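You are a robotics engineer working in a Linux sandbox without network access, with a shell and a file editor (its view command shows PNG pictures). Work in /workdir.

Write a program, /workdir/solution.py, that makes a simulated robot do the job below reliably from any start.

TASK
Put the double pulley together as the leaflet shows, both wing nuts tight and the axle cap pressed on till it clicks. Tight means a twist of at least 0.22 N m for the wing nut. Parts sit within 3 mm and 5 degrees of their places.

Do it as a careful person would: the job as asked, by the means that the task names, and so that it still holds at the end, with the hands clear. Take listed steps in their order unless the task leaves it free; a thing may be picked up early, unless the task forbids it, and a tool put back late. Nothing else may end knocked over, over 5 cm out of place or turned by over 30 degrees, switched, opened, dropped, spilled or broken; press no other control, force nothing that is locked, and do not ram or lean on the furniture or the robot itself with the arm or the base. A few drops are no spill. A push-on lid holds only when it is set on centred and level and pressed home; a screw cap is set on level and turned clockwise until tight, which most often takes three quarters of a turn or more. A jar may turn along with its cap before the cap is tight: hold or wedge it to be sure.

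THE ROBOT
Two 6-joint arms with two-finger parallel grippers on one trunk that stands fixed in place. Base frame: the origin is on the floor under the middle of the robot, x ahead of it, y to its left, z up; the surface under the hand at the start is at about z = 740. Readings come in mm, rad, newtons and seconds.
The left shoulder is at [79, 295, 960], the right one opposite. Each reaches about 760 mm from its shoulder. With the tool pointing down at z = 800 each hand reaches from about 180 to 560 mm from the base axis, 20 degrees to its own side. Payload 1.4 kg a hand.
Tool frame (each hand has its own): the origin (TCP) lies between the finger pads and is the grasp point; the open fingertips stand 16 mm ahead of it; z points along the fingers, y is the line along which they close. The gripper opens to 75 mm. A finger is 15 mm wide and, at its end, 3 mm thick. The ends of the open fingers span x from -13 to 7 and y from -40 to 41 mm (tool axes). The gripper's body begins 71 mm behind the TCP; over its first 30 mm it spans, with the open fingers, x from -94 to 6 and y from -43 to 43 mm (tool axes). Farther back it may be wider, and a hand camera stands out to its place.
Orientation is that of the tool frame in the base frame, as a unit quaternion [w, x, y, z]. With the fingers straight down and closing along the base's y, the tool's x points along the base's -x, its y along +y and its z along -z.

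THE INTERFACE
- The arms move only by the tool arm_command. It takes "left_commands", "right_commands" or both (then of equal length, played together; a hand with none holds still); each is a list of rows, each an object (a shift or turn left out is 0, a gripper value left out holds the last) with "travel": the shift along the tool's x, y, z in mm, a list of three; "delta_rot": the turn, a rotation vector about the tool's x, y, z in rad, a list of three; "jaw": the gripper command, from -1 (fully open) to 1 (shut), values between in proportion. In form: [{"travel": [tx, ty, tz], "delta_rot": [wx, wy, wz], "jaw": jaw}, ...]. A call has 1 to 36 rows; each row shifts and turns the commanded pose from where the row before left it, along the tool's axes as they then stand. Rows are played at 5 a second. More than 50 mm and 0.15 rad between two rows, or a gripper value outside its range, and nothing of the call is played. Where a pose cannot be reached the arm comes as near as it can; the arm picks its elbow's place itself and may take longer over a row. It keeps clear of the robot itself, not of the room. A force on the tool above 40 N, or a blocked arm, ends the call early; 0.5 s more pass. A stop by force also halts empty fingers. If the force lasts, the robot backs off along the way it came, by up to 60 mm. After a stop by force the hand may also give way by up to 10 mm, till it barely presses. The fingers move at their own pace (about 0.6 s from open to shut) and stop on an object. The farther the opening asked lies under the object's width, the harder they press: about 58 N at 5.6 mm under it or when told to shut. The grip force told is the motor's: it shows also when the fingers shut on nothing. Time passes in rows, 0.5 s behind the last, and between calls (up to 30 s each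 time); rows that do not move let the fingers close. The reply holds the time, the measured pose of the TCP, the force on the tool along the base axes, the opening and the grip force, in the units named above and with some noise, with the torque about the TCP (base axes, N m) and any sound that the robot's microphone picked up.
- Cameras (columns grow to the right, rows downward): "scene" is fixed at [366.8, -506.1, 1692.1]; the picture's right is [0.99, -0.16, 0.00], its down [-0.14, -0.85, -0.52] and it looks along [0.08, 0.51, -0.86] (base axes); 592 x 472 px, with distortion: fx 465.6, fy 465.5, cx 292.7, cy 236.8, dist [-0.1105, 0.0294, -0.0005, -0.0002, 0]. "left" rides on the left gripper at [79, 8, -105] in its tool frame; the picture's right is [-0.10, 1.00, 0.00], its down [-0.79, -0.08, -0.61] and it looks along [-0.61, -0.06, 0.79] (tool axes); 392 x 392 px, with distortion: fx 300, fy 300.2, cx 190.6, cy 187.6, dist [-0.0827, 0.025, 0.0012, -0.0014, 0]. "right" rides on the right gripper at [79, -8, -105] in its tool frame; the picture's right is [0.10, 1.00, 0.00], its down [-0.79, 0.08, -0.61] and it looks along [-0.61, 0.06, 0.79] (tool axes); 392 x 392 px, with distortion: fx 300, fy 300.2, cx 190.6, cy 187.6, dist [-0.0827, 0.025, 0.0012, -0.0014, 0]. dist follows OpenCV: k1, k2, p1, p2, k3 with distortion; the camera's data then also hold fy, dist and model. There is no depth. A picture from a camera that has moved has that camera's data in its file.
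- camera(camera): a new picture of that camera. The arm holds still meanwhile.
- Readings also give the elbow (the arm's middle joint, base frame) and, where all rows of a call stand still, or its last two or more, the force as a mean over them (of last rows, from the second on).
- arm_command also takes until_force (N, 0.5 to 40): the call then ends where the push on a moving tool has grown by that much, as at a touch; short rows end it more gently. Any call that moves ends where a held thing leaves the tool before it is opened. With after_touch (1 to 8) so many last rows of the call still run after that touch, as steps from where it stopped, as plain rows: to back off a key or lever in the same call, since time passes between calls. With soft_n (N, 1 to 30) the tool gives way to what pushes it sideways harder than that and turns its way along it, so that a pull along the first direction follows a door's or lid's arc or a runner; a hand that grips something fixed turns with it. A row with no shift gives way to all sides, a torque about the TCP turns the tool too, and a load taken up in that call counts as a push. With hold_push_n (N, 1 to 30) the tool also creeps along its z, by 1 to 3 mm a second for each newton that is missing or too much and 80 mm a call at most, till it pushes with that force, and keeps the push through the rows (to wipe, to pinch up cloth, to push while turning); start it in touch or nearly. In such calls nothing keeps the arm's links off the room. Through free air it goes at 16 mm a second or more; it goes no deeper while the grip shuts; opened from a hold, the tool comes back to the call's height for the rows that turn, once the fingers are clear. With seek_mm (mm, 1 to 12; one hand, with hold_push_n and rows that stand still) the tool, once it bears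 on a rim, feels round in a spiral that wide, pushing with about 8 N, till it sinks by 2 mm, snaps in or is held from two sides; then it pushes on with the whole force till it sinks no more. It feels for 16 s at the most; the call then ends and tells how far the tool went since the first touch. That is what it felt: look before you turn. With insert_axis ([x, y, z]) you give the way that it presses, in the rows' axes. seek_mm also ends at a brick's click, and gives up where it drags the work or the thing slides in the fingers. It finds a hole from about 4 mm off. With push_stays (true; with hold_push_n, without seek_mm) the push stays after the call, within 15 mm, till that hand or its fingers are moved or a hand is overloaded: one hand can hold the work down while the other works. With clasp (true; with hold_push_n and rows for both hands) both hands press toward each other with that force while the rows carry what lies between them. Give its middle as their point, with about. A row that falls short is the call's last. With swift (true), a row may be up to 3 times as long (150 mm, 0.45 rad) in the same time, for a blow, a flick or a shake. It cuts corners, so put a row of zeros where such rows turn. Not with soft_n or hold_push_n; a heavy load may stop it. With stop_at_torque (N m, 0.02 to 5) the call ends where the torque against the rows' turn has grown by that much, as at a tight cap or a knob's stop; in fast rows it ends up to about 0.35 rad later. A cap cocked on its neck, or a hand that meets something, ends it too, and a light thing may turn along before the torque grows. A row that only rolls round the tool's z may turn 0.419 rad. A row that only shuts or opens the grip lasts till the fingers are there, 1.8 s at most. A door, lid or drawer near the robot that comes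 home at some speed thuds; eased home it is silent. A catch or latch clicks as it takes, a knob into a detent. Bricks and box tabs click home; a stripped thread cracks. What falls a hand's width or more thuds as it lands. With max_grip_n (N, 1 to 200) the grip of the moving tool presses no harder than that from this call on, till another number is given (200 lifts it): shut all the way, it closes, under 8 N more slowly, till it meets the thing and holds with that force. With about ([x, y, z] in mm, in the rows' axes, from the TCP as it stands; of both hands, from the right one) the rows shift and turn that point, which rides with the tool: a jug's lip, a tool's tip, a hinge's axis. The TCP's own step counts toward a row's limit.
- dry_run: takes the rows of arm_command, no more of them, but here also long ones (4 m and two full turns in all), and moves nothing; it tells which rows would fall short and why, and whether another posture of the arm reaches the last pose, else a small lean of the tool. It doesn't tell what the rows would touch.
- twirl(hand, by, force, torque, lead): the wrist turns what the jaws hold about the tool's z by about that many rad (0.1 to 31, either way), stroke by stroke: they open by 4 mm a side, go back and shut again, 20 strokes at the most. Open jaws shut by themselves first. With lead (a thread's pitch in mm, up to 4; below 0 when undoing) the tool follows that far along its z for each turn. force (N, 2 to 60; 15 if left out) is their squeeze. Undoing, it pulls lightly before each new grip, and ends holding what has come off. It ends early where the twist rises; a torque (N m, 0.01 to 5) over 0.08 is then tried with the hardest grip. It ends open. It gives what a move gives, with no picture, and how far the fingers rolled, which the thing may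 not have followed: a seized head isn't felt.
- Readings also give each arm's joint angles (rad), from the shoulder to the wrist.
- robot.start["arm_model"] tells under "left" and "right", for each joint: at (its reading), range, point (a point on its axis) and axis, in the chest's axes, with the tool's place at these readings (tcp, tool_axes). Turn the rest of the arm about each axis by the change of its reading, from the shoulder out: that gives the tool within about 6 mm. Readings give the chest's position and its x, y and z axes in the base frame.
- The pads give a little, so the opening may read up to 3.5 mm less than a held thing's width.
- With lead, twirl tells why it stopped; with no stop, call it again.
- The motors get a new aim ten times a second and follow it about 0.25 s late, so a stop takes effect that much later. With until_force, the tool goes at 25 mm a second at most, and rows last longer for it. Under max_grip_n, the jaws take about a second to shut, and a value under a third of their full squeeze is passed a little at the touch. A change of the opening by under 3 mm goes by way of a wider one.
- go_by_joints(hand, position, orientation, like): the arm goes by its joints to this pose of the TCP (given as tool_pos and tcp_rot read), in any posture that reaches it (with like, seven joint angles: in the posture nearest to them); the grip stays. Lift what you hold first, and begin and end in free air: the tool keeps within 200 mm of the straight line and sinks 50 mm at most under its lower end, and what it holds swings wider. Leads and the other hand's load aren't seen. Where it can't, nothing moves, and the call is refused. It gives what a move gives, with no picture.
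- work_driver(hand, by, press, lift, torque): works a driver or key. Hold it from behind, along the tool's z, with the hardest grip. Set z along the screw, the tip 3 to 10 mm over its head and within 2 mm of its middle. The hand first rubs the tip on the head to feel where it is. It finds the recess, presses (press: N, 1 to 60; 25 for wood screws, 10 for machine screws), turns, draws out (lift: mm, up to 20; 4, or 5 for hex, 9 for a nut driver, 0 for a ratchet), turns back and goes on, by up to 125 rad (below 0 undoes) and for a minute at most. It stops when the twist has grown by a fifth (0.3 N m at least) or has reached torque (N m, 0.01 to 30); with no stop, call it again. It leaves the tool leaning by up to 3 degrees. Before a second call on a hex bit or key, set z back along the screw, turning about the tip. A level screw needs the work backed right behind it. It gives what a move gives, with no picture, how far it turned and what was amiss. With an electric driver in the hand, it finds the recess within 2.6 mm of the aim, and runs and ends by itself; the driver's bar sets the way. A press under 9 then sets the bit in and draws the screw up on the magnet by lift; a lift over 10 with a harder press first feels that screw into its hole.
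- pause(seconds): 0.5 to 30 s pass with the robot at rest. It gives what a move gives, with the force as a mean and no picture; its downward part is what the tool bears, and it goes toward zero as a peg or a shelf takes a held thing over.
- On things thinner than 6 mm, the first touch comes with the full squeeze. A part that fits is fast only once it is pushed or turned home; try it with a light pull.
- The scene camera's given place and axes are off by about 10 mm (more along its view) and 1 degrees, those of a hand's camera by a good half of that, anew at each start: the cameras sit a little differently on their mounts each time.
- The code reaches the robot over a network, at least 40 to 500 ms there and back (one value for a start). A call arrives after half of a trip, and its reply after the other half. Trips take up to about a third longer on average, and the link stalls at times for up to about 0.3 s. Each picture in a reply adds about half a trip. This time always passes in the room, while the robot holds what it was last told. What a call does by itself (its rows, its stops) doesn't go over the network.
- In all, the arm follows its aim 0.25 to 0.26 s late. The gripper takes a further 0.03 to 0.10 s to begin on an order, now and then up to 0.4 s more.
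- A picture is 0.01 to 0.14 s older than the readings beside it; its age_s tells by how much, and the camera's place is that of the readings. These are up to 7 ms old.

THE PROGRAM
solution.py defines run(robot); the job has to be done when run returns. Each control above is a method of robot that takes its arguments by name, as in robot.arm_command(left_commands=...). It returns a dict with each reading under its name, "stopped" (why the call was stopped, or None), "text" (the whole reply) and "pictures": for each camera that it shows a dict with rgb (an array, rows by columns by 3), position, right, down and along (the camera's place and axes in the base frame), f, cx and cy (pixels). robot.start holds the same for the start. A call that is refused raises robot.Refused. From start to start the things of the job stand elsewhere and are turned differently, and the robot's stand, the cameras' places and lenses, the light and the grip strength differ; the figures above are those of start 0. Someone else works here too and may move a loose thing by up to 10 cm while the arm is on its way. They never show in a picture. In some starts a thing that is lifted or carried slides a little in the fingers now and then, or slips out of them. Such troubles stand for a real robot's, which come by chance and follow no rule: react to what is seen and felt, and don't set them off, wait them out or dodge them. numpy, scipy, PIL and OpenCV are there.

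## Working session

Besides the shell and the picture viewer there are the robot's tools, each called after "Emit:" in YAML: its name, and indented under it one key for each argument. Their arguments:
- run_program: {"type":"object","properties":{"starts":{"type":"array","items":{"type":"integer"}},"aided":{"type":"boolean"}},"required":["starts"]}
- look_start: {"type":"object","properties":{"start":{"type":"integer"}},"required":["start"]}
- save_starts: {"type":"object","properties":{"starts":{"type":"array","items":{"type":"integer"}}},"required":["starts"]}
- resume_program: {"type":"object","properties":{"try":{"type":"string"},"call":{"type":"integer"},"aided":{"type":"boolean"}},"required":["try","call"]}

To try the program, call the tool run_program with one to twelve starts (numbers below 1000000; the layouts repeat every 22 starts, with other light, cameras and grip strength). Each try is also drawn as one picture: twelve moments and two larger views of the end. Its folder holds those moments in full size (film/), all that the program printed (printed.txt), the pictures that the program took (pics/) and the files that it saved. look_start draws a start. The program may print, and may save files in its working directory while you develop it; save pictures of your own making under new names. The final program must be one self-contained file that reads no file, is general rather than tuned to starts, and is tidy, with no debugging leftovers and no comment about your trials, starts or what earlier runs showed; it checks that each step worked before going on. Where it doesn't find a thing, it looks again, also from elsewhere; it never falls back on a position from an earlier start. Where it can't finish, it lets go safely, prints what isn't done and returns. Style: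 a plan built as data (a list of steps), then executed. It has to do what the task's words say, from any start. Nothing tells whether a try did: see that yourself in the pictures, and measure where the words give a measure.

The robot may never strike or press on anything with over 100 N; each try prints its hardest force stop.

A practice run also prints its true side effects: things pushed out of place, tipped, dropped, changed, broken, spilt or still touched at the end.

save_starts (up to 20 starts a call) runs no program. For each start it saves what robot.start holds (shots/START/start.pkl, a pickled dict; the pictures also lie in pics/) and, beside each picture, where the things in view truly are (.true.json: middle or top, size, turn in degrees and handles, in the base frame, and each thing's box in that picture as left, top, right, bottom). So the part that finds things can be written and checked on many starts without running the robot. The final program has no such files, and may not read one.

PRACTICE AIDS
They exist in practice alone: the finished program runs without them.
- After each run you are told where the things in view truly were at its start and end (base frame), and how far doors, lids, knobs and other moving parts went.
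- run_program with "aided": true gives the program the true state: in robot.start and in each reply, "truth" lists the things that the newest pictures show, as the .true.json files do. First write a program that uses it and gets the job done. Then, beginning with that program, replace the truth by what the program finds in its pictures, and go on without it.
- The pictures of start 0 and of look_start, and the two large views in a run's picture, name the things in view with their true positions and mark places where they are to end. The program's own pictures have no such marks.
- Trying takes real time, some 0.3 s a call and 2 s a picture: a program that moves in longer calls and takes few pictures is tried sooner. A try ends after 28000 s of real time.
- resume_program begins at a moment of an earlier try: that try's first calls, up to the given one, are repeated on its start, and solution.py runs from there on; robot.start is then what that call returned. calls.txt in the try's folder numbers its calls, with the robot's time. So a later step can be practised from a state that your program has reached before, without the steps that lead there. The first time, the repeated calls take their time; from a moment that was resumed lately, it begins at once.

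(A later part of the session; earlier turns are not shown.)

```bash
cd /workdir; cat src/a_geometry.py src/b_arm.py
```

```text
"""Puts the double pulley together as its leaflet shows.

Both hands first survey the table. The survey finds the parts and also calibrates each
arm and its camera. The frame is then set where both hands reach it, and the steps of
PLAN (at the end of the file) are carried out, each one checked before the next.

Lengths are in mm, angles in rad, forces in N; places are in the robot's base frame.
"""
from collections import Counter
from contextlib import suppress
from dataclasses import dataclass, field, replace
from itertools import permutations, product

import cv2
import numpy as np
from scipy import ndimage, spatial
from scipy.spatial.transform import Rotation

DEG = np.pi / 180


class Trouble(Exception):
    """A step did not work out."""


class Slipped(Trouble):
    """A part has left the hand that held it."""


class Lost(Trouble):
    """A part is not where it was last seen."""


# --------------------------------------------------------------------------- geometry

UP = np.array([0.0, 0.0, 1.0])
FINGERS_DOWN = np.diag([-1.0, 1.0, -1.0])


def spin(axis, angle):
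    """Rotation matrix about base axis 0, 1 or 2, or a stack of them."""
    angle = np.asarray(angle, float)
    i, j, k = axis, (axis + 1) % 3, (axis + 2) % 3
    matrix = np.zeros(angle.shape + (3, 3))
    matrix[..., i, i] = 1
    matrix[..., j, j] = matrix[..., k, k] = np.cos(angle)
    matrix[..., k, j] = np.sin(angle)
    matrix[..., j, k] = -np.sin(angle)
    return matrix


def rotation(vector):
    return Rotation.from_rotvec(vector).as_matrix()


def rotation_vector(matrix):
    return Rotation.from_matrix(matrix).as_rotvec()


def direction(angle):
    """Level unit vector(s) at that angle from the x axis."""
    angle = np.asarray(angle, float)
    return np.stack([np.cos(angle), np.sin(angle), np.zeros_like(angle)], -1)


def bearing(vector):
    return np.arctan2(vector[1], vector[0])


def wrapped(angle, period=2 * np.pi):
    return (angle + period / 2) % period - period / 2


def apart(a, b):
    """Level distance between points."""
    return np.linalg.norm(np.asarray(a)[..., :2] - np.asarray(b)[..., :2], axis=-1)


def at_height(point, z):
    return np.array([point[0], point[1], z], float)


def attitude(heading, lean=0.0, toward=None):
    """Fingers down, the camera looking along heading, the fingertips leant toward a bearing."""
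    toward = heading if toward is None else toward
    return spin(2, toward) @ spin(1, -lean) @ spin(2, heading - toward) @ FINGERS_DOWN


class Pose:
    """A place p and axes R; pose @ pose chains two, pose(points) maps points."""

    def __init__(self, p, R=np.eye(3)):
        self.p, self.R = np.array(p, float), np.array(R, float)

    def __matmul__(self, other):
        return Pose(self.p + self.R @ other.p, self.R @ other.R)

    def __call__(self, points):
        return np.asarray(points, float) @ self.R.T + self.p

    def __add__(self, shift):
        return Pose(self.p + shift, self.R)

    def inverse(self):
        return Pose(-self.R.T @ self.p, self.R.T)

    def steps_to(self, goal, count):
        turn = rotation_vector(goal.R @ self.R.T)
        return [Pose(self.p + share * (goal.p - self.p), rotation(share * turn) @ self.R)
                for share in np.arange(1, count + 1) / count]

    def standing(self, z):
        """The same place and turn, but upright and at that height."""
        return Pose(at_height(self.p, z), spin(2, self.yaw))

    @property
    def yaw(self):
        return bearing(self.R[:, 0])

    @property
    def heading(self):
        """Of a tool: the way that its camera looks."""
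        return bearing(self.R[:, 1]) - np.pi / 2


def distinct(poses):
    """The poses without those that are much like an earlier one."""
    kept = []
    for pose in poses:
        if all(np.linalg.norm(pose.p - other.p) > 3 or abs(wrapped(pose.yaw - other.yaw)) > 3 * DEG for other in kept):
            kept.append(pose)
    return kept


def rectangle(half):
    """Points all round a level rectangle about the origin."""
    corners = np.array([[1, 1], [-1, 1], [-1, -1], [1, -1], [1, 1]]) * half
    return np.array([np.interp(np.arange(0, 4, 1 / 80), range(5), column) for column in [*corners.T, np.zeros(5)]]).T


def least_squares(residuals, x, rounds=1, step=1e-3):
    """Gauss-Newton steps with a numerical Jacobian."""
    for _ in range(rounds):
        now = residuals(x)
        jacobian = np.array([residuals(x + d) - now for d in np.eye(len(x)) * step]).T / step
        x = x - np.linalg.solve(jacobian.T @ jacobian, jacobian.T @ now)
    return x


# --------------------------------------------------------------------------- the arms

UPPER_ARM, FOREARM, WRIST = 264.0, np.array([-60.0, 0.0, 245.0]), 74.0
SHOULDER_OUT, HAND = 20.0, np.array([44.0, 0.0, 166.3])
JOINT_LOW = np.array([-2.4, -1.50, 0.45, -1.50, -1.45, -2.0])
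JOINT_HIGH = np.array([2.4, 2.00, 3.00, 1.50, 1.45, 2.0])
TIP = 16.0                      # the fingertips' lead over the grasp point
FULL_OPENING = 75.0
OPEN_TIPS = np.array([[6.0, -39.15, 15.7], [6.0, 39.15, 15.7]])     # the corners that the camera sees
ROW_TRAVEL, ROW_TURN, ROWS_PER_CALL = 45.0, 0.14, 36
CRUISE = 850.0                  # height of the tool on its way across the table

# What calibration finds out about an arm: (usual value, spread) of each figure.
ERROR_MODEL = {
    "zero": (np.zeros(6), np.array([0.7, 1.2, 1.2, 3, 3, 3]) * DEG),
    "sag": (np.array([0.08, -0.12, 0.95, 0.2]) * DEG, np.array([0.02, 0.04, 0.15, 0.1]) * DEG),
    "shift": (np.zeros(3), np.full(3, 4.0)),
    "tilt": (np.array([0.25, -0.55]) * DEG, np.full(2, 0.3 * DEG)),
    "camera_shift": (np.zeros(3), np.full(3, 5.0)),
    "camera_turn": (np.zeros(3), np.full(3, 0.5 * DEG)),
}
ERROR_COUNT = sum(len(usual) for usual, _ in ERROR_MODEL.values())
MID_POSTURE = np.array([0.0, 0.8, 1.6, 0.74, 0.0, 0.0])


def forward(q):
    """Place and axes of the tool, seen from the arm's base, for joint angles q (one set or a stack)."""
    axes = spin(2, q[..., 0])
    place = axes @ [SHOULDER_OUT, 0, 0]
    for bend, link in ((q[..., 1], [0, 0, UPPER_ARM]), (q[..., 2], FOREARM),
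                       (q[..., 3] - np.pi, [0, 0, -WRIST])):
        axes = axes @ spin(1, bend)
        place = place + axes @ link
    axes = axes @ spin(0, q[..., 4]) @ FINGERS_DOWN @ spin(2, q[..., 5])
    return place + axes @ HAND, axes


def wrist_angles(axes):
    """Pitch, side lean and roll of tool axes that are given in the arm's own plane."""
    pitch, side = np.arctan2(axes[0, 2], -axes[2, 2]), np.arcsin(np.clip(axes[1, 2], -1, 1))
    rest = (spin(1, -pitch) @ spin(0, side) @ FINGERS_DOWN).T @ axes
    return pitch, side, np.arctan2(rest[1, 0], rest[0, 0])


def joints_for(base, pose):
    """Joint angles for a tool pose; the elbow comes out straight where it is too far."""
    pose = base.inverse() @ pose
    wrist = pose(-HAND)
    swing = bearing(wrist)
    pitch, side, roll = wrist_angles(spin(2, -swing) @ pose.R)
    out = np.hypot(*wrist[:2]) - WRIST * np.sin(pitch) - SHOULDER_OUT
    up = wrist[2] + WRIST * np.cos(pitch)
    forearm = np.linalg.norm(FOREARM)
    cosine = (out ** 2 + up ** 2 - UPPER_ARM ** 2 - forearm ** 2) / (2 * UPPER_ARM * forearm)
    bend = np.arccos(np.clip(cosine, -1, 1))
    shoulder = np.arctan2(out, up) - np.arctan2(forearm * np.sin(bend), UPPER_ARM + forearm * np.cos(bend))
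    elbow = bend + np.arctan2(-FOREARM[0], FOREARM[2])
    return np.array([swing, shoulder, elbow, np.pi - pitch - shoulder - elbow, side, roll])


def joint_errors(q, errors):
    """How far the links truly stand from the motors' readings: zero points and sag."""
    shoulder, elbow = q[..., 1], q[..., 1] + q[..., 2]
    pitch = np.pi - elbow - q[..., 3]
    on_elbow = 1.55 * np.sin(pitch) + 0.0186 * (FOREARM[2] * np.sin(elbow) + FOREARM[0] * np.cos(elbow)) - 4.5
    on_shoulder = on_elbow + 0.0294 * UPPER_ARM * np.sin(shoulder) - 4.0
    total = np.broadcast_to(errors["zero"], q.shape).copy()
    total[..., 1:5] += errors["sag"] * np.stack([on_shoulder, on_elbow, np.sin(pitch), np.sin(q[..., 4])], -1)
    return total


class Arm:
    """One arm with its hand. Poses are true ones unless they are called read or aim."""

    def __init__(self, robot, name):
        self.robot, self.name = robot, name
        self.side = side = 1 if name == "left" else -1
        self.base = Pose([60, 300 * side, 960])
        self.mount = Pose([79.2, 7.75 * side, -104.7], Rotation.from_matrix(np.array(
            [[-0.0974 * side, 0.9952, 0], [-0.7867, -0.077 * side, -0.6125],
             [-0.6096, -0.0597 * side, 0.7905]]).T).as_matrix())
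        self.set_errors(np.zeros(ERROR_COUNT))
        self.reply = robot.start
        self.reading_bias, self.wood = np.zeros(3), np.zeros(3)
        self.aim = self.read_pose()
        self.parked, self.adrift, self.clicks = False, False, 0

    # Calibration

    def set_errors(self, scores):
        """Takes the arm's errors as multiples of their spreads."""
        self.scores, self.errors, at = np.array(scores), {}, 0
        for key, (usual, spread) in ERROR_MODEL.items():
            self.errors[key] = usual + spread * scores[at:at + len(usual)]
            at += len(usual)
        tilt = rotation(np.r_[self.errors["tilt"] * [self.side, 1], 0])
        drift = tilt @ forward(MID_POSTURE + self.errors["zero"])[0] - forward(MID_POSTURE)[0]
        self.true_base = Pose(self.base.p + self.errors["shift"] - drift, tilt)
        self.true_mount = Pose(self.mount.p + self.errors["camera_shift"],
                               rotation(self.errors["camera_turn"]) @ self.mount.R)

    def true_tool(self, q):
        place, axes = forward(q + joint_errors(q, self.errors))
        return self.true_base(place), self.true_base.R @ axes

    def read_joints_for(self, pose):
        true = joints_for(self.true_base, pose)
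        return true - joint_errors(true - joint_errors(true, self.errors), self.errors)

    def as_read(self, pose):
        return self.base @ Pose(*forward(self.read_joints_for(pose)))

    def room(self, pose):
        """How far the joints stay from their working limits; below zero is out of reach."""
        q = self.read_joints_for(pose)
        return min((q - JOINT_LOW).min(), (JOINT_HIGH - q).min())

    # Readings

    def read_pose(self):
        w, x, y, z = self.reply[f"{self.name}_tcp_rot"]
        return Pose(self.reply[f"{self.name}_tool_pos"] + self.reading_bias,
                    Rotation.from_quat([x, y, z, w]).as_matrix())

    @property
    def pose(self):
        return Pose(*self.true_tool(joints_for(self.base, self.read_pose())))

    @property
    def aimed(self):
        """The pose in which the tool would come to rest without friction or load."""
        return Pose(*self.true_tool(joints_for(self.base, self.aim)))

    @property
    def opening(self):
        return self.reply[f"{self.name}_width"]

    @property
    def force(self):
        return np.array(self.reply[f"{self.name}_force"])

    @property
    def torque(self):
        """With which something resists a clockwise turn of the hand."""
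        return self.reply[f"{self.name}_moment"][2]

    def bearing_of(self, point):
        return bearing(point - self.base.p)

    def look(self):
        picture = self.robot.camera(camera=self.name)["pictures"][self.name]
        axes = np.array([picture["right"], picture["down"], picture["along"]]).T
        tool = Pose(picture["position"], Rotation.from_matrix(axes).as_matrix()) @ self.mount.inverse()
        self.reading_bias += 0.3 * (tool.p - self.read_pose().p)
        return View(self, picture, joints_for(self.base, tool))

    # Motion

    def play(self, aims, opening=None, **options):
        """Plays one row for each aim. Tells whether all were played without a stop."""
        self.parked = False
        for first in range(0, len(aims), ROWS_PER_CALL):
            rows, before = [], self.aim
            for aim in aims[first:first + ROWS_PER_CALL]:
                step, self.aim = self.aim.inverse() @ aim, aim
                rows.append({"travel": step.p.round(4).tolist(),
                             "delta_rot": rotation_vector(step.R).round(7).tolist()})
                if opening is not None:
                    rows[-1]["jaw"] = float(np.clip(1 - 2 * opening / FULL_OPENING, -1, 1))
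            try:
                self.reply = self.robot.arm_command(**{f"{self.name}_commands": rows}, **options)
            except self.robot.Refused as refusal:
                self.aim = before
                raise Trouble(f"the {self.name} arm refused a move: {refusal}") from refusal
            stopped, heard = self.reply["stopped"], str(self.reply.get("heard"))
            self.clicks += "snap" in heard or "click" in heard
            if stopped or "out of reach" in self.reply["text"]:
                self.aim, self.adrift = self.read_pose(), True
            if stopped and "left the tool" in stopped:
                raise Slipped("a part has slipped out of the fingers")
            if stopped:
                return False
        return True

    def move(self, aims, opening=None):
        """Plays rows that are not meant to be stopped, and comes to rest.

        An outstretched arm sways, so it goes more slowly and rests longer; where
        it is stopped for lagging though nothing pushes on it, it goes on.
        """
        for _ in range(3):
            stretch = [1 / joints_for(self.base, aim)[2] for aim in [self.aim, *aims]]
            aims = [step for start, goal, change in zip([self.aim, *aims], aims, np.diff(stretch))
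                    for step in start.steps_to(goal, int(abs(change) / 0.09) + 1)]
            if self.play(aims + aims[-1:] * (4 if stretch[-1] > 1.1 else 1), opening):
                return
            if "blocked" not in self.reply["stopped"] or np.linalg.norm(self.force) > 8:
                break
            aims = aims[np.argmin([np.linalg.norm(aim.p - self.aim.p) for aim in aims]):]
            aims = self.aim.steps_to(aims[0], 3) + aims[1:]
        raise Trouble(f"the {self.name} arm was {self.reply['stopped']}")

    def to_polar(self, pose):
        offset = pose.p - self.base.p
        swing = bearing(offset)
        return np.r_[swing, np.hypot(*offset[:2]), offset[2], wrist_angles(spin(2, -swing) @ pose.R)]

    def from_polar(self, polar):
        swing, out, up, pitch, side, roll = polar
        return Pose(self.base.p + out * direction(swing) + up * UP,
                    spin(2, swing) @ spin(1, -pitch) @ spin(0, side) @ FINGERS_DOWN @ spin(2, roll))

    def route(self, start, goal, travel, turn=ROW_TURN):
        """Aims that lead round the arm's base from one pose to another, easing in and out."""
        a, b = self.to_polar(start), self.to_polar(goal)
        change = np.abs(b - a)
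        length = np.linalg.norm([change[0] * max(a[1], b[1]), change[1], change[2]])
        count = int(1.35 * max(length / travel, (change[0] + np.linalg.norm(change[3:])) / turn)) + 1
        share = np.arange(1, count + 1) / count
        aims = []
        for part in share - 0.3 * np.sin(2 * np.pi * share) / (2 * np.pi):
            polar = a + part * (b - a)
            while self.read_joints_for(self.from_polar(polar))[2] < JOINT_LOW[2] - 0.04 and polar[1] > 200:
                polar[1] -= 1
            aims.append(self.as_read(self.from_polar(polar)))
        return aims

    def go(self, *goals, travel=ROW_TRAVEL, opening=None):
        """Moves through free air by way of these poses."""
        start, aims = self.aimed, []
        for goal in goals:
            aims += self.route(start, goal, travel)
            start = goal
        self.move(aims, opening)

    def rise(self):
        if self.pose.p[2] < CRUISE - 15:
            self.go(Pose(at_height(self.pose.p, CRUISE), self.pose.R), travel=25)

    def renew_aim(self):
        """Rows only add up, so the robot's aim drifts from ours; naming the pose outright puts that right."""
        x, y, z, w = Rotation.from_matrix(self.aim.R).as_quat()
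        with suppress(self.robot.Refused):
            self.reply = self.robot.go_by_joints(hand=self.name, position=self.aim.p.tolist(), orientation=[w, x, y, z],
                                                 like=list(self.reply[f"{self.name}_joint angles"]))
            self.adrift = False

    def fly(self, goal, opening=None):
        """Rises clear of everything on the table, crosses it and comes down to a pose."""
        self.rise()
        if self.adrift:
            self.renew_aim()
        self.go(Pose(at_height(goal.p, max(CRUISE, goal.p[2] + 12)), goal.R), goal, travel=35, opening=opening)

    def steer(self, goal, travel=10.0, level=False):
        """Moves the aim by what the tool is short of the goal, which also takes up friction."""
        now, wanted = self.read_pose(), self.as_read(goal)
        shift, turn = wanted.p - now.p, rotation_vector(wanted.R @ now.R.T)
        self.shift(at_height(shift, 0) if level else shift, travel, turn)

    def shift(self, shift, travel=10.0, turn=np.zeros(3)):
        count = int(max(np.linalg.norm(shift) / travel, np.linalg.norm(turn) / ROW_TURN)) + 1
        self.move(self.aim.steps_to(Pose(self.aim.p + shift, rotation(turn) @ self.aim.R), count))

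    def lag(self):
        """How far the tool stays above its aim; this grows as it presses on something."""
        return self.read_pose().p[2] - self.aim.p[2]

    def touch_down(self, most):
        """Goes on down till the tool bears lightly on something. Tells whether it does."""
        free = self.lag()
        for _ in range(int(np.ceil(most / 4))):
            self.shift(-4 * UP, travel=2.1)
            if self.lag() > free + 3:
                return True
        return False

    def feel_round(self):
        """Lets a held part that bears on a post's top feel for the post in a spiral."""
        self.play([self.aim] * 2, hold_push_n=4, seek_mm=4, insert_axis=(-UP @ self.pose.R).round(4).tolist())
        self.aim, self.adrift = self.read_pose(), True

    def press(self, depth):
        """Sinks the aim below a tool that bears on something, till that clicks or the aim is so deep."""
        free, clicks = self.lag(), self.clicks
        while self.clicks == clicks and self.lag() < free + depth and self.force[2] < 28:
            self.shift(-6 * UP, travel=3.1)
        self.shift(-6 * UP, travel=3.1)
        self.shift((self.lag() - free) * UP)

    def relax(self):
        """Takes the aim back to where the tool is, so that it neither pushes nor twists."""
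        now = self.read_pose()
        self.shift(now.p - self.aim.p, turn=rotation_vector(now.R @ self.aim.R.T))

    def set_jaws(self, opening):
        self.move([self.aim], opening)

    def twist(self, goal, opening, turn, **options):
        """Sets the jaws, then turns the hand briskly to a pose. Tells whether nothing stopped it."""
        aims = self.route(self.aimed, goal, ROW_TRAVEL, turn)
        return self.play([self.aim] + aims + aims[-1:], opening, swift=True, **options)

    def park(self):
        if not self.parked:
            self.fly(self.from_polar([45 * DEG * self.side, 270, -40, 0, 0, 0]), FULL_OPENING)
            self.parked = self.adrift = True
```

```bash
cd /workdir; cat src/c_view.py src/cc_shapes.py src/e_calibrate.py src/f_grasp.py
```

```text
# --------------------------------------------------------------------------- pictures

class View:
    """A picture of a hand's camera, with the means to go between pixels and places."""

    def __init__(self, arm, picture, joints):
        self.arm, self.joints, self.opening = arm, joints, arm.opening
        self.rgb = np.asarray(picture["rgb"])
        self.focal = np.array([picture["f"], picture.get("fy", picture["f"])])
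        self.centre = np.array([picture["cx"], picture["cy"]])
        self.distortion = np.array(picture.get("dist", np.zeros(5)), float)
        self.relocate()

    def relocate(self):
        """Takes up the arm's present calibration."""
        self.tool = Pose(*self.arm.true_tool(self.joints))
        self.camera = self.tool @ self.arm.true_mount

    def pixels(self, points):
        seen = (np.asarray(points, float) - self.camera.p) @ self.camera.R
        x, y = np.moveaxis(np.clip(seen[..., :2] / np.maximum(seen[..., 2:], 1e-3), -1.5, 1.5), -1, 0)
        k1, k2, p1, p2, _ = self.distortion
        r = x * x + y * y
        radial = 1 + k1 * r + k2 * r * r
        return np.stack([x * radial + 2 * p1 * x * y + p2 * (r + 2 * x * x),
                         y * radial + 2 * p2 * x * y + p1 * (r + 2 * y * y)], -1) * self.focal + self.centre

    def sights(self, pixels):
        """Directions, in the camera's axes, in which these pixels look."""
        pixels = np.asarray(pixels, float)
        flat = cv2.undistortPoints(((pixels - self.centre) / self.focal).reshape(-1, 1, 2), np.eye(3), self.distortion)
        return np.c_[flat[:, 0], np.ones(len(flat))].reshape(pixels.shape[:-1] + (3,))

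    def lift(self, pixels, z):
        """Where the lines of sight through these pixels meet the level z."""
        rays = self.sights(pixels) @ self.camera.R.T
        return self.camera.p + rays * ((z - self.camera.p[2]) / rays[..., 2:])

    def sample(self, points):
        pixels = self.pixels(points).astype(np.float32)
        seen = cv2.remap(self.rgb.astype(np.float32), pixels.reshape(-1, pixels.shape[-2], 2), None,
                         cv2.INTER_CUBIC, borderMode=cv2.BORDER_REPLICATE)
        return seen.clip(0).reshape(pixels.shape[:-1] + (3,))

    def colours(self, points):
        """The picture's colours at these places, on a logarithmic scale that has the table's wood at zero."""
        return np.log(self.sample(points) + 8) - self.arm.wood

    def shows(self, points):
        """Whether places are in the picture and not behind the hand's own fingers."""
        pixels = self.pixels(points)
        inside = (pixels > 1).all(-1) & (pixels < np.array(self.rgb.shape[1::-1]) - 2).all(-1)
        eye = self.arm.true_mount.p
        x, y, z = np.moveaxis(self.tool.inverse()(points) - eye, -1, 0)
        x, z = np.minimum(x, -1e-3), np.maximum(z, 1e-3)
        enter = (7.5 - eye[0]) / x
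        leave = np.minimum((TIP + 0.5 - eye[2]) / z, (eye[0] - eye[2] + 22) / (z - x))
        depth = TIP - eye[2] - enter * z
        thickness = 4.5 + np.maximum(0.25 * depth, 0.5 * depth - 4)
        finger = ((enter < np.minimum(leave, 1)) & (np.abs(eye[1] + leave * y) > self.opening / 2 - 0.7)
                  & (np.abs(eye[1] + enter * y) < self.opening / 2 + thickness))
        return inside & ~finger & (depth < 72)

    def steepness(self, points):
        """Sine of the angle at which the camera looks down on places, and their distance."""
        ray = self.camera.p - points
        distance = np.linalg.norm(ray, axis=-1)
        return ray[..., 2] / distance, distance


def level_grid(centre, half, step=1.0):
    """Places on a level square; rows go along y, columns along x."""
    offsets = np.arange(-half, half + step / 2, step)
    return centre + np.stack([*np.meshgrid(offsets, offsets), np.zeros((len(offsets),) * 2)], -1)


def wood_colour(views):
    """The table's colour in one camera's pictures."""
    colours = np.log(np.concatenate([view.rgb[:230:4, ::4].reshape(-1, 3) for view in views]) + 8.0)
    warmth = colours[:, 0] - colours[:, 2]
    low, high = np.percentile(warmth, [50, 80])
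    return np.median(colours[(warmth >= low) & (warmth <= high)], 0)


def tones(colours):
    """Brightness, greyness, redness and yellowness of colours; all are zero for the wood."""
    red, green, blue = np.moveaxis(colours, -1, 0)
    return colours.mean(-1), blue - red, red - green, green - blue


def blend(views, points):
    """The colours at places, taken mostly from the views that see them steeply and from near."""
    total, weights = np.zeros(points.shape), np.full(points.shape[:-1], 1e-12)
    for view in views:
        steep, distance = view.steepness(points)
        weight = (200 * steep ** 3 / distance) ** 2 * view.shows(points)
        if weight.any():
            total += weight[..., None] * view.colours(points)
            weights += weight
    return total / weights[..., None]


# --------------------------------------------------------------------------- the parts' shapes

TABLE, TRAY_FLOOR, TRAY_RIM, RAILS = 740.0, 744.0, 754.0, 758.0
TRAY_HALF = np.array([120.0, 130.0])
BORE, POST, POST_SPACING = 4.15, 4.0, 50.0        # radii of the holes and the posts
POST_TOP = {-1: 52.0, 0: 48.0, 1: 52.0}
GOOD_FIT, SURE_FIT = 0.33, 0.45                   # strengths of outlines that may be there, and that surely are
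KIT = {"spacer": 4, "wheel": 2, "eye plate": 1, "cheek plate": 1, "wing nut": 2, "cap": 1}


class Solid:
    """An upright prism over the hull of circles (x, radius) on the x axis, or such a hole."""

    def __init__(self, circles, bottom, top, hole=False):
        self.circles, self.bottom, self.top, self.hole = np.array(circles, float), bottom, top, hole
        x, radius = self.circles.T
        ways = direction(np.linspace(0, 2 * np.pi, 361))
        outermost = np.argmax(ways[:, :1] * x + radius, 1)
        rim = ways * radius[outermost, None] + np.outer(x[outermost], [1, 0, 0])
        along = np.r_[0, np.cumsum(np.linalg.norm(np.diff(rim, axis=0), axis=1))]
        stops = np.linspace(0, along[-1], int(4 * np.sqrt(along[-1])), endpoint=False)
        self.points = np.array([np.interp(stops, along, column) for column in rim.T]).T
        self.normals = direction(np.interp(stops, along, np.linspace(0, 2 * np.pi, 361)))

    def moved(self, x, z, reverse=False):
        return Solid(self.circles * [-1 if reverse else 1, 1] + [x, 0], self.bottom + z, self.top + z, self.hole)

    def edges(self, eye):
        """Points and level normals of the outline that is seen from the eye."""
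        if self.hole:
            return self.points + (self.top + 0.01) * UP, self.normals
        facing = np.sum(self.normals * (eye - self.points), 1) > 0
        points = [self.points + self.top * UP, self.points[facing] + self.bottom * UP]
        normals = [self.normals, self.normals[facing]]
        heights = np.arange(self.bottom + 2, self.top - 1, 2.0)
        for index in np.flatnonzero(facing != np.roll(facing, 1)):
            points.append(self.points[index] + np.outer(heights, UP))
            normals.append(np.tile(self.normals[index], (len(heights), 1)))
        return np.concatenate(points), np.concatenate(normals)

    def hides(self, points, eye):
        hidden = np.zeros(len(points), bool)
        for z in [] if self.hole else np.linspace(self.bottom, self.top, 2 + int(self.top - self.bottom) // 4):
            crossing = points + (eye - points) * (z - points[:, 2:]) / (eye[2] - points[:, 2:])
            outside = crossing @ self.normals.T - np.sum(self.points * self.normals, 1)
            hidden |= (z >= points[:, 2]) & (outside.max(1) < -0.3)
        return hidden


def disc(radius, bottom, top, x=0.0, hole=False):
    return Solid([(x, radius)], bottom, top, hole)


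PLATE = Solid([(-POST_SPACING, 14), (0, 29.5), (POST_SPACING, 14)], 0, 4)
PLATE_HOLES = [disc(BORE, 0, 4, post * POST_SPACING, hole=True) for post in (-1, 0, 1)]
SHAPES = {
    "frame": [PLATE] + [disc(POST, 4, top - 0.6, post * POST_SPACING) for post, top in POST_TOP.items()],
    "cheek plate": [PLATE, *PLATE_HOLES],
    "eye plate": [PLATE, *PLATE_HOLES, disc(14, 0, 4, 74), disc(7.3, 0, 4, 74, hole=True),
                  disc(21, 0, 4, -82), disc(13, 0, 4, -82, hole=True)],
    "spacer": [disc(7.6, 0, 13.8), disc(BORE, 0, 13.8, hole=True)],
    "wheel": [disc(25.9, 0, 12.6), disc(BORE, 0, 12.6, hole=True)],
    "wing nut": [disc(7.9, 0, 11), disc(4, 0, 11, hole=True),
                 Solid([(-17, 1.7), (-10, 1.7)], 10, 19), Solid([(10, 1.7), (17, 1.7)], 10, 19)],
    "cap": [disc(8.8, 0, 11.6)],
}


@dataclass(eq=False)
class Part:
    kind: str
    pose: Pose = None           # of the middle of its underside
    fitted: list = field(default_factory=list)      # solids of the parts that were put on it
    merit: float = 0.0          # how surely it was recognised

    @property
    def solids(self):
        return SHAPES[self.kind] + self.fitted

    def outline(self):
        return self.pose(np.concatenate([solid.points + solid.top * UP for solid in self.solids]))

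    def covers(self, place, margin=0.0):
        hull = cv2.convexHull(self.outline()[:, :2].astype(np.float32))
        return cv2.pointPolygonTest(hull, (float(place[0]), float(place[1])), True) > -margin


@dataclass
class Tray:
    pose: Pose                  # of its middle, at the height of its rim

    def rim(self):
        return self.pose(np.r_[rectangle(TRAY_HALF), rectangle(TRAY_HALF - 4)])

    def holds(self, points):
        return (np.abs(self.pose.inverse()(points)[..., :2]) < TRAY_HALF).all(-1)


def visible_edges(view, solids, pose, covers):
    """The edges of solids at a pose that a view shows; covers are other (solids, pose) in the way."""
    eye = pose.inverse()(view.camera.p)
    edges = [solid.edges(eye) for solid in solids]
    points = pose(np.concatenate([points for points, _ in edges]))
    normals = np.concatenate([normals for _, normals in edges]) @ pose.R.T
    seen = view.shows(points)
    for others, other_pose in [(solids, pose), *covers]:
        to_other = other_pose.inverse()
        for solid in others:
            seen[seen] = ~solid.hides(to_other(points[seen]), to_other(view.camera.p))
    return points[seen], normals[seen]


def edge_strength(view, points, normals, offsets):
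    """How much of an edge the picture has at each offset across each edge point, from 0 to 1."""
    colours = view.sample(points[:, None] + normals[:, None] * offsets[:, None])
    blur = 0.3 / (offsets[1] - offsets[0])
    slope = np.linalg.norm(ndimage.gaussian_filter1d(colours, blur, axis=1, order=1), axis=-1) * blur
    slope /= ndimage.gaussian_filter1d(colours.mean(-1), 5 * blur, axis=1) + 25
    return slope / (ndimage.maximum_filter1d(slope, int(12 * blur), axis=1) + 0.04)


def fit_outline(views, solids, pose, reach=4.0, turn=0.0, rise=0.0, covers=()):
    """Slides, turns and raises a shape till its edges lie on those of the views.

    reach is how far it may slide, or a pair: along and across the way that the camera looks.
    Returns the pose and the mean strength of the edges there.
    """
    axes = spin(2, views[0].tool.heading)
    size = max(np.abs(solid.points).max() for solid in solids)
    middle = pose(UP * max(solid.top for solid in solids) / 2)
    ray = (views[0].camera.p - middle) / (views[0].camera.p - middle)[2]
    step, span = 0.1, 1.5 * np.max(reach) + size * turn + 3
    offsets = np.arange(-span, span, step)
    strengths, effects = [np.zeros((1, len(offsets)))], [np.zeros((1, 4))]
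    for view in views:
        points, normals = visible_edges(view, solids, pose, covers)
        if len(points):
            strengths.append(edge_strength(view, points, normals, offsets))
            sight = (view.camera.p - points) / (view.camera.p - points)[:, 2:]
            effects.append(np.c_[normals @ axes[:, :2], np.cross(points - pose.p, normals)[:, 2] / size,
                                 np.sum(normals * (ray - sight), 1)])
    strengths, effects = np.concatenate(strengths), np.concatenate(effects)
    limits, best = np.r_[np.broadcast_to(reach, 2), turn * size, rise], np.zeros(4)
    rows = np.arange(len(effects))
    for pitch, extent in (([0.5, 0.5, 0.6, 1.5], limits), ([0.2, 0.2, 0.2, 0.5], [0.6, 0.6, 0.6, 1.5]),
                          ([0.05, 0.05, 0.07, 0.2], [0.2, 0.2, 0.21, 0.6])):
        ranges = [np.arange(-round(e / p), round(e / p) + 1) * p * (limit > 0) for p, e, limit in zip(pitch, extent, limits)]
        trials = best + np.stack(np.meshgrid(*map(np.unique, ranges)), -1).reshape(-1, 4)
        trials[:, 3] = trials[:, 3].clip(-rise, rise)
        scores = np.concatenate([
            strengths[rows, np.rint((part @ effects.T + span) / step).astype(int).clip(0, len(offsets) - 1)].mean(1)
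            for part in np.array_split(trials, len(trials) // 2000 + 1)])
        best = trials[np.argmax(scores)]
    return Pose(pose.p + axes[:, :2] @ best[:2] + best[3] * ray, spin(2, best[2] / size) @ pose.R), scores.max()


# --------------------------------------------------------------------------- calibration

SWING_PLAY = 0.1 * DEG          # backlash of the first joint, which the readings do not show


def fingertip_sights(views):
    """The directions in which a camera sees its hand's two open fingertips."""
    light = np.percentile([view.rgb.mean(2) for view in views], 75, axis=0).astype(np.float32)
    view, found = views[0], []
    for guess in view.pixels(view.tool(OPEN_TIPS)):
        left, top = (guess - [35, 40]).astype(int)
        patch = cv2.resize(light[top:top + 95, left:left + 70], None, fx=4, fy=4, interpolation=cv2.INTER_CUBIC)
        labels, _ = ndimage.label(patch < (np.percentile(patch, 5) + np.median(patch[:60])) / 2)
        rows, columns = np.nonzero(labels == np.bincount(labels[-1][labels[-1] > 0]).argmax())
        end = rows[12]
        found.append([left + (columns[rows < end + 8].mean() - 1.5) / 4, top + (end - 1.5) / 4])
    return view.sights(found)


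def misses(points, sights):
    """Picture errors, in pixels, of points that are given in a camera's axes."""
    return 300 * (points[:, :2] / points[:, 2:] - sights[:, :2])


def calibrate_camera(arm, tips):
    def residuals(scores):
        arm.set_errors(scores)
        return np.r_[scores, misses(arm.true_mount.inverse()(OPEN_TIPS), tips).ravel() / 0.3]
    arm.set_errors(least_squares(residuals, arm.scores, rounds=3))


def calibrate_wrist(arm, sightings):
    """Tries zero points for the wrist's joints, and keeps those at which the views agree best."""
    joints = np.array([s.view.joints for s in sightings])
    rays = np.array([s.view.sights(s.pixel) for s in sightings]) @ arm.true_mount.R.T
    kinds = np.array([s.kind for s in sightings])

    def agreement(wrist):
        arm.set_errors(np.r_[arm.scores[:3], wrist, arm.scores[6:]])
        place, axes = arm.true_tool(joints)
        eye, ray = place + axes @ arm.true_mount.p, np.einsum("nij,nj->ni", axes, rays)
        spots = eye + ray * (BORE_LEVEL - eye[:, 2:]) / ray[:, 2:]
        return np.sum(np.exp(-(apart(spots[:, None], spots) / 10) ** 2) * (kinds[:, None] == kinds))

    steps = np.linspace(-2.5, 2.5, 13)
    agreement(max(np.stack(np.meshgrid(steps, steps, steps), -1).reshape(-1, 3), key=agreement))


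def adjust(arms, tips, groups, heights):
    """Bundle adjustment of both arms' errors and of the places of the groups of sightings.

    heights holds an expected height and its spread for each group. Returns the places.
    """
    views = list({id(s.view): s.view for group in groups for s in group}.values())
    expected, spread = np.array(heights).T
    data = []
    for arm in arms:
        own = [(index, s) for index, group in enumerate(groups) for s in group if s.view.arm is arm]
        data.append((arm, np.array([index for index, _ in own], int),
                     np.array([views.index(s.view) for _, s in own], int),
                     np.array([s.view.joints for _, s in own]).reshape(-1, 6),
                     np.array([s.view.sights(s.pixel) for _, s in own]).reshape(-1, 3)))
    cuts = np.cumsum([ERROR_COUNT, ERROR_COUNT, len(views)])

    def errors(x):
        *scores, play, places = np.split(x, cuts)
        seen, others = [], [*scores, play, (places[2::3] - expected) / spread]
        for own_scores, (arm, thing, view, joints, sights) in zip(scores, data):
            arm.set_errors(own_scores)
            tool, axes = arm.true_tool(joints + np.outer(play[view], [SWING_PLAY, 0, 0, 0, 0, 0]))
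            to_camera = arm.true_mount.inverse()
            seen.append(misses(to_camera(np.einsum("ni,nij->nj", places.reshape(-1, 3)[thing] - tool, axes)), sights))
            others.append(misses(to_camera(OPEN_TIPS), tips[arm.name]).ravel() / 0.3)
        return np.concatenate(seen), np.concatenate(others)

    def residuals(x):
        seen, others = errors(x)
        return np.r_[(seen * weights[:, None]).ravel(), others]

    x = np.r_[arms[0].scores, arms[1].scores, np.zeros(len(views)),
              np.ravel([np.median([s.place(z) for s in group], 0) for group, z in zip(groups, expected)])]
    for scale in (12, 6, 3, 1.5, 1, 1):
        weights = 2 / np.hypot(1, np.linalg.norm(errors(x)[0], axis=1) / scale)
        x = least_squares(residuals, x)
    errors(x)
    return x[cuts[-1]:].reshape(-1, 3)


def calibrate(arms, views):
    """Works out both arms' errors from the holes that the views of a survey show."""

    def sightings(arms):
        for view in views:
            view.relocate()
        return [sighting for view in views if view.arm in arms for sighting in bores_in(view)]

    tips = {}
    for arm in arms:
        own = [view for view in views if view.arm is arm]
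        arm.wood, tips[arm.name] = wood_colour(own), fingertip_sights(own)
        calibrate_camera(arm, tips[arm.name])
        calibrate_wrist(arm, sightings([arm]))
    for gate in (20, 8):
        groups = groups_of(sightings(arms), gate)
        adjust(arms, tips, groups, [(BORE_LEVEL, 4.0)] * len(groups))
    groups = [group for group in groups_of(sightings(arms), 6) if len(group) > 1]
    table = TableMap(views)
    adjust(arms, tips, groups, [(table.rest(kind_of(group), place_of(group)) + SHAPES[kind_of(group)][0].top, 0.6)
                                for group in groups])
    for view in views:
        view.relocate()


# --------------------------------------------------------------------------- choosing grasps

@dataclass(frozen=True)
class Grip:
    width: float                # across which the fingers close
    tip: float                  # height of the fingertips over the part's underside
    lengthwise: bool = False    # the pads must lie along the part's length


GRIPS = {
    "frame": Grip(8, 24), "spacer": Grip(16, 0), "wheel": Grip(52, 0), "cap": Grip(18, 0),
    "wing nut": Grip(16, 0, True), "eye plate": Grip(59, -8, True), "cheek plate": Grip(59, -8, True),
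}
CAMERA_BODY, CAMERA_SIZE = np.array([81.5, 0.0, -128.0]), 22.0
LEANS = np.array([0, 6, 11, 18, 25, 32, 38, 43, 47, 51, 54, 56]) * DEG
SLIGHT_LEAN = 12 * DEG
STEEP_LEAN = 53 * DEG           # beyond this the camera comes close to the table
RELEASE = 12.0                  # by how much the fingers open to let go


def clearance(tool, width, opening, obstacles):
    """Roughly how far the fingers and the camera stay from obstacles, given by their top edges."""
    local = tool.inverse()(obstacles)
    x, y, z = local.T
    up = TIP - z
    outside = opening / 2 + 3 + np.maximum(0.28 * up, 0.42 * up - 10)
    fingers = np.max([x - 7, (z - 22 - x) * 0.7, -up, (np.abs(y) - outside) * 0.9, width / 2 - 3 - np.abs(y)], 0)
    return min(fingers.min(), np.linalg.norm(local - CAMERA_BODY, axis=1).min() - CAMERA_SIZE)


@dataclass
class Grasp:
    arm: Arm
    held: Pose                  # the part, seen from the tool
    width: float
    tip: float
    opening: float              # of the fingers on their way down
    makeshift: bool             # good enough to shift the part, but not to fit it
    cost: float

    def tool_for(self, pose):
        return pose @ self.held.inverse()

    def centre(self):
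        """Takes it that the part lies midway between the fingers."""
        across = at_height(self.arm.pose.R[:, 1], 0) @ self.arm.pose.R
        self.held = self.held + across * -self.held.p[1] / across[1]

    def cost_at(self, pose, obstacles):
        """What speaks against setting the part down at a pose."""
        return grasp_cost(self.arm, self.tool_for(pose), self.width, self.width + RELEASE, obstacles)


def grasp_cost(arm, tool, width, opening, obstacles):
    """Small for a tool pose that is well within reach and clear of other things."""
    room = arm.room(tool)
    if room < 0:
        return np.inf
    tight = max(0.0, 5 - clearance(tool, width, opening, obstacles))
    return 0.06 * tight ** 2 + 2.5 * max(0.0, 0.22 - room)


def approaches(part, outward):
    """Headings, leans and side leans from which a part can be gripped, and how askew it then lies."""
    headings = outward + np.arange(-110, 111, 10) * DEG
    if not GRIPS[part.kind].lengthwise:
        return [(heading, lean, 0, 0) for heading in headings for lean in LEANS]
    ways = [(part.pose.yaw + turn, lean, side * DEG, 0) for turn in (0, np.pi) for lean in LEANS
            for side in ((0,) if part.kind == "wing nut" else (0, 5, -5, 10, -10))]
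    if part.kind == "wing nut":
        ways += [(heading, lean, 0, abs(wrapped(heading - part.pose.yaw, np.pi)))
                 for heading in headings for lean in LEANS[LEANS > SLIGHT_LEAN]]
    return ways


def grasps(arms, part, obstacles):
    """The ways to take hold of a part, the best one first. In a tray's corner it is nipped just above the rim."""
    grip, found = GRIPS[part.kind], []
    styles = [(grip.tip, 18, 0.45, 0), (grip.tip, 10, 0.45, 0.15), (grip.tip, 18, 0.8, 0.7)]
    over_rim = TRAY_RIM + 0.5 - part.pose.p[2]
    if 10 < over_rim < part.solids[0].top - 1:
        styles.append((over_rim, 10, 0.45, 1.5))
    for arm in arms:
        outward = arm.bearing_of(part.pose.p)
        for heading, lean, side, skew in approaches(part, outward):
            axes = attitude(heading, lean) @ spin(0, side)
            effort = 2 * (lean + abs(side)) + (lean > SLIGHT_LEAN) + 7 * max(0, lean - STEEP_LEAN)
            effort += skew + 0.1 * abs(wrapped(heading - outward))
            for tip, spare, depth, penalty in styles:
                height = tip + TIP * np.cos(lean) + 6.5 * np.sin(lean)
                tool = Pose(part.pose.p + height * UP - depth * TIP * at_height(axes[:, 2], 0), axes)
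                opening = min(FULL_OPENING, max(grip.width, 38 * np.sin(skew)) + spare)
                cost = grasp_cost(arm, tool, grip.width, opening, obstacles) + effort + penalty + apart(tool.p, arm.base.p) / 1000
                if cost < np.inf:
                    makeshift = lean > SLIGHT_LEAN or tip > grip.tip
                    found.append(Grasp(arm, tool.inverse() @ part.pose, grip.width, tip, opening, makeshift, cost))
    return sorted(found, key=lambda grasp: grasp.cost)
```

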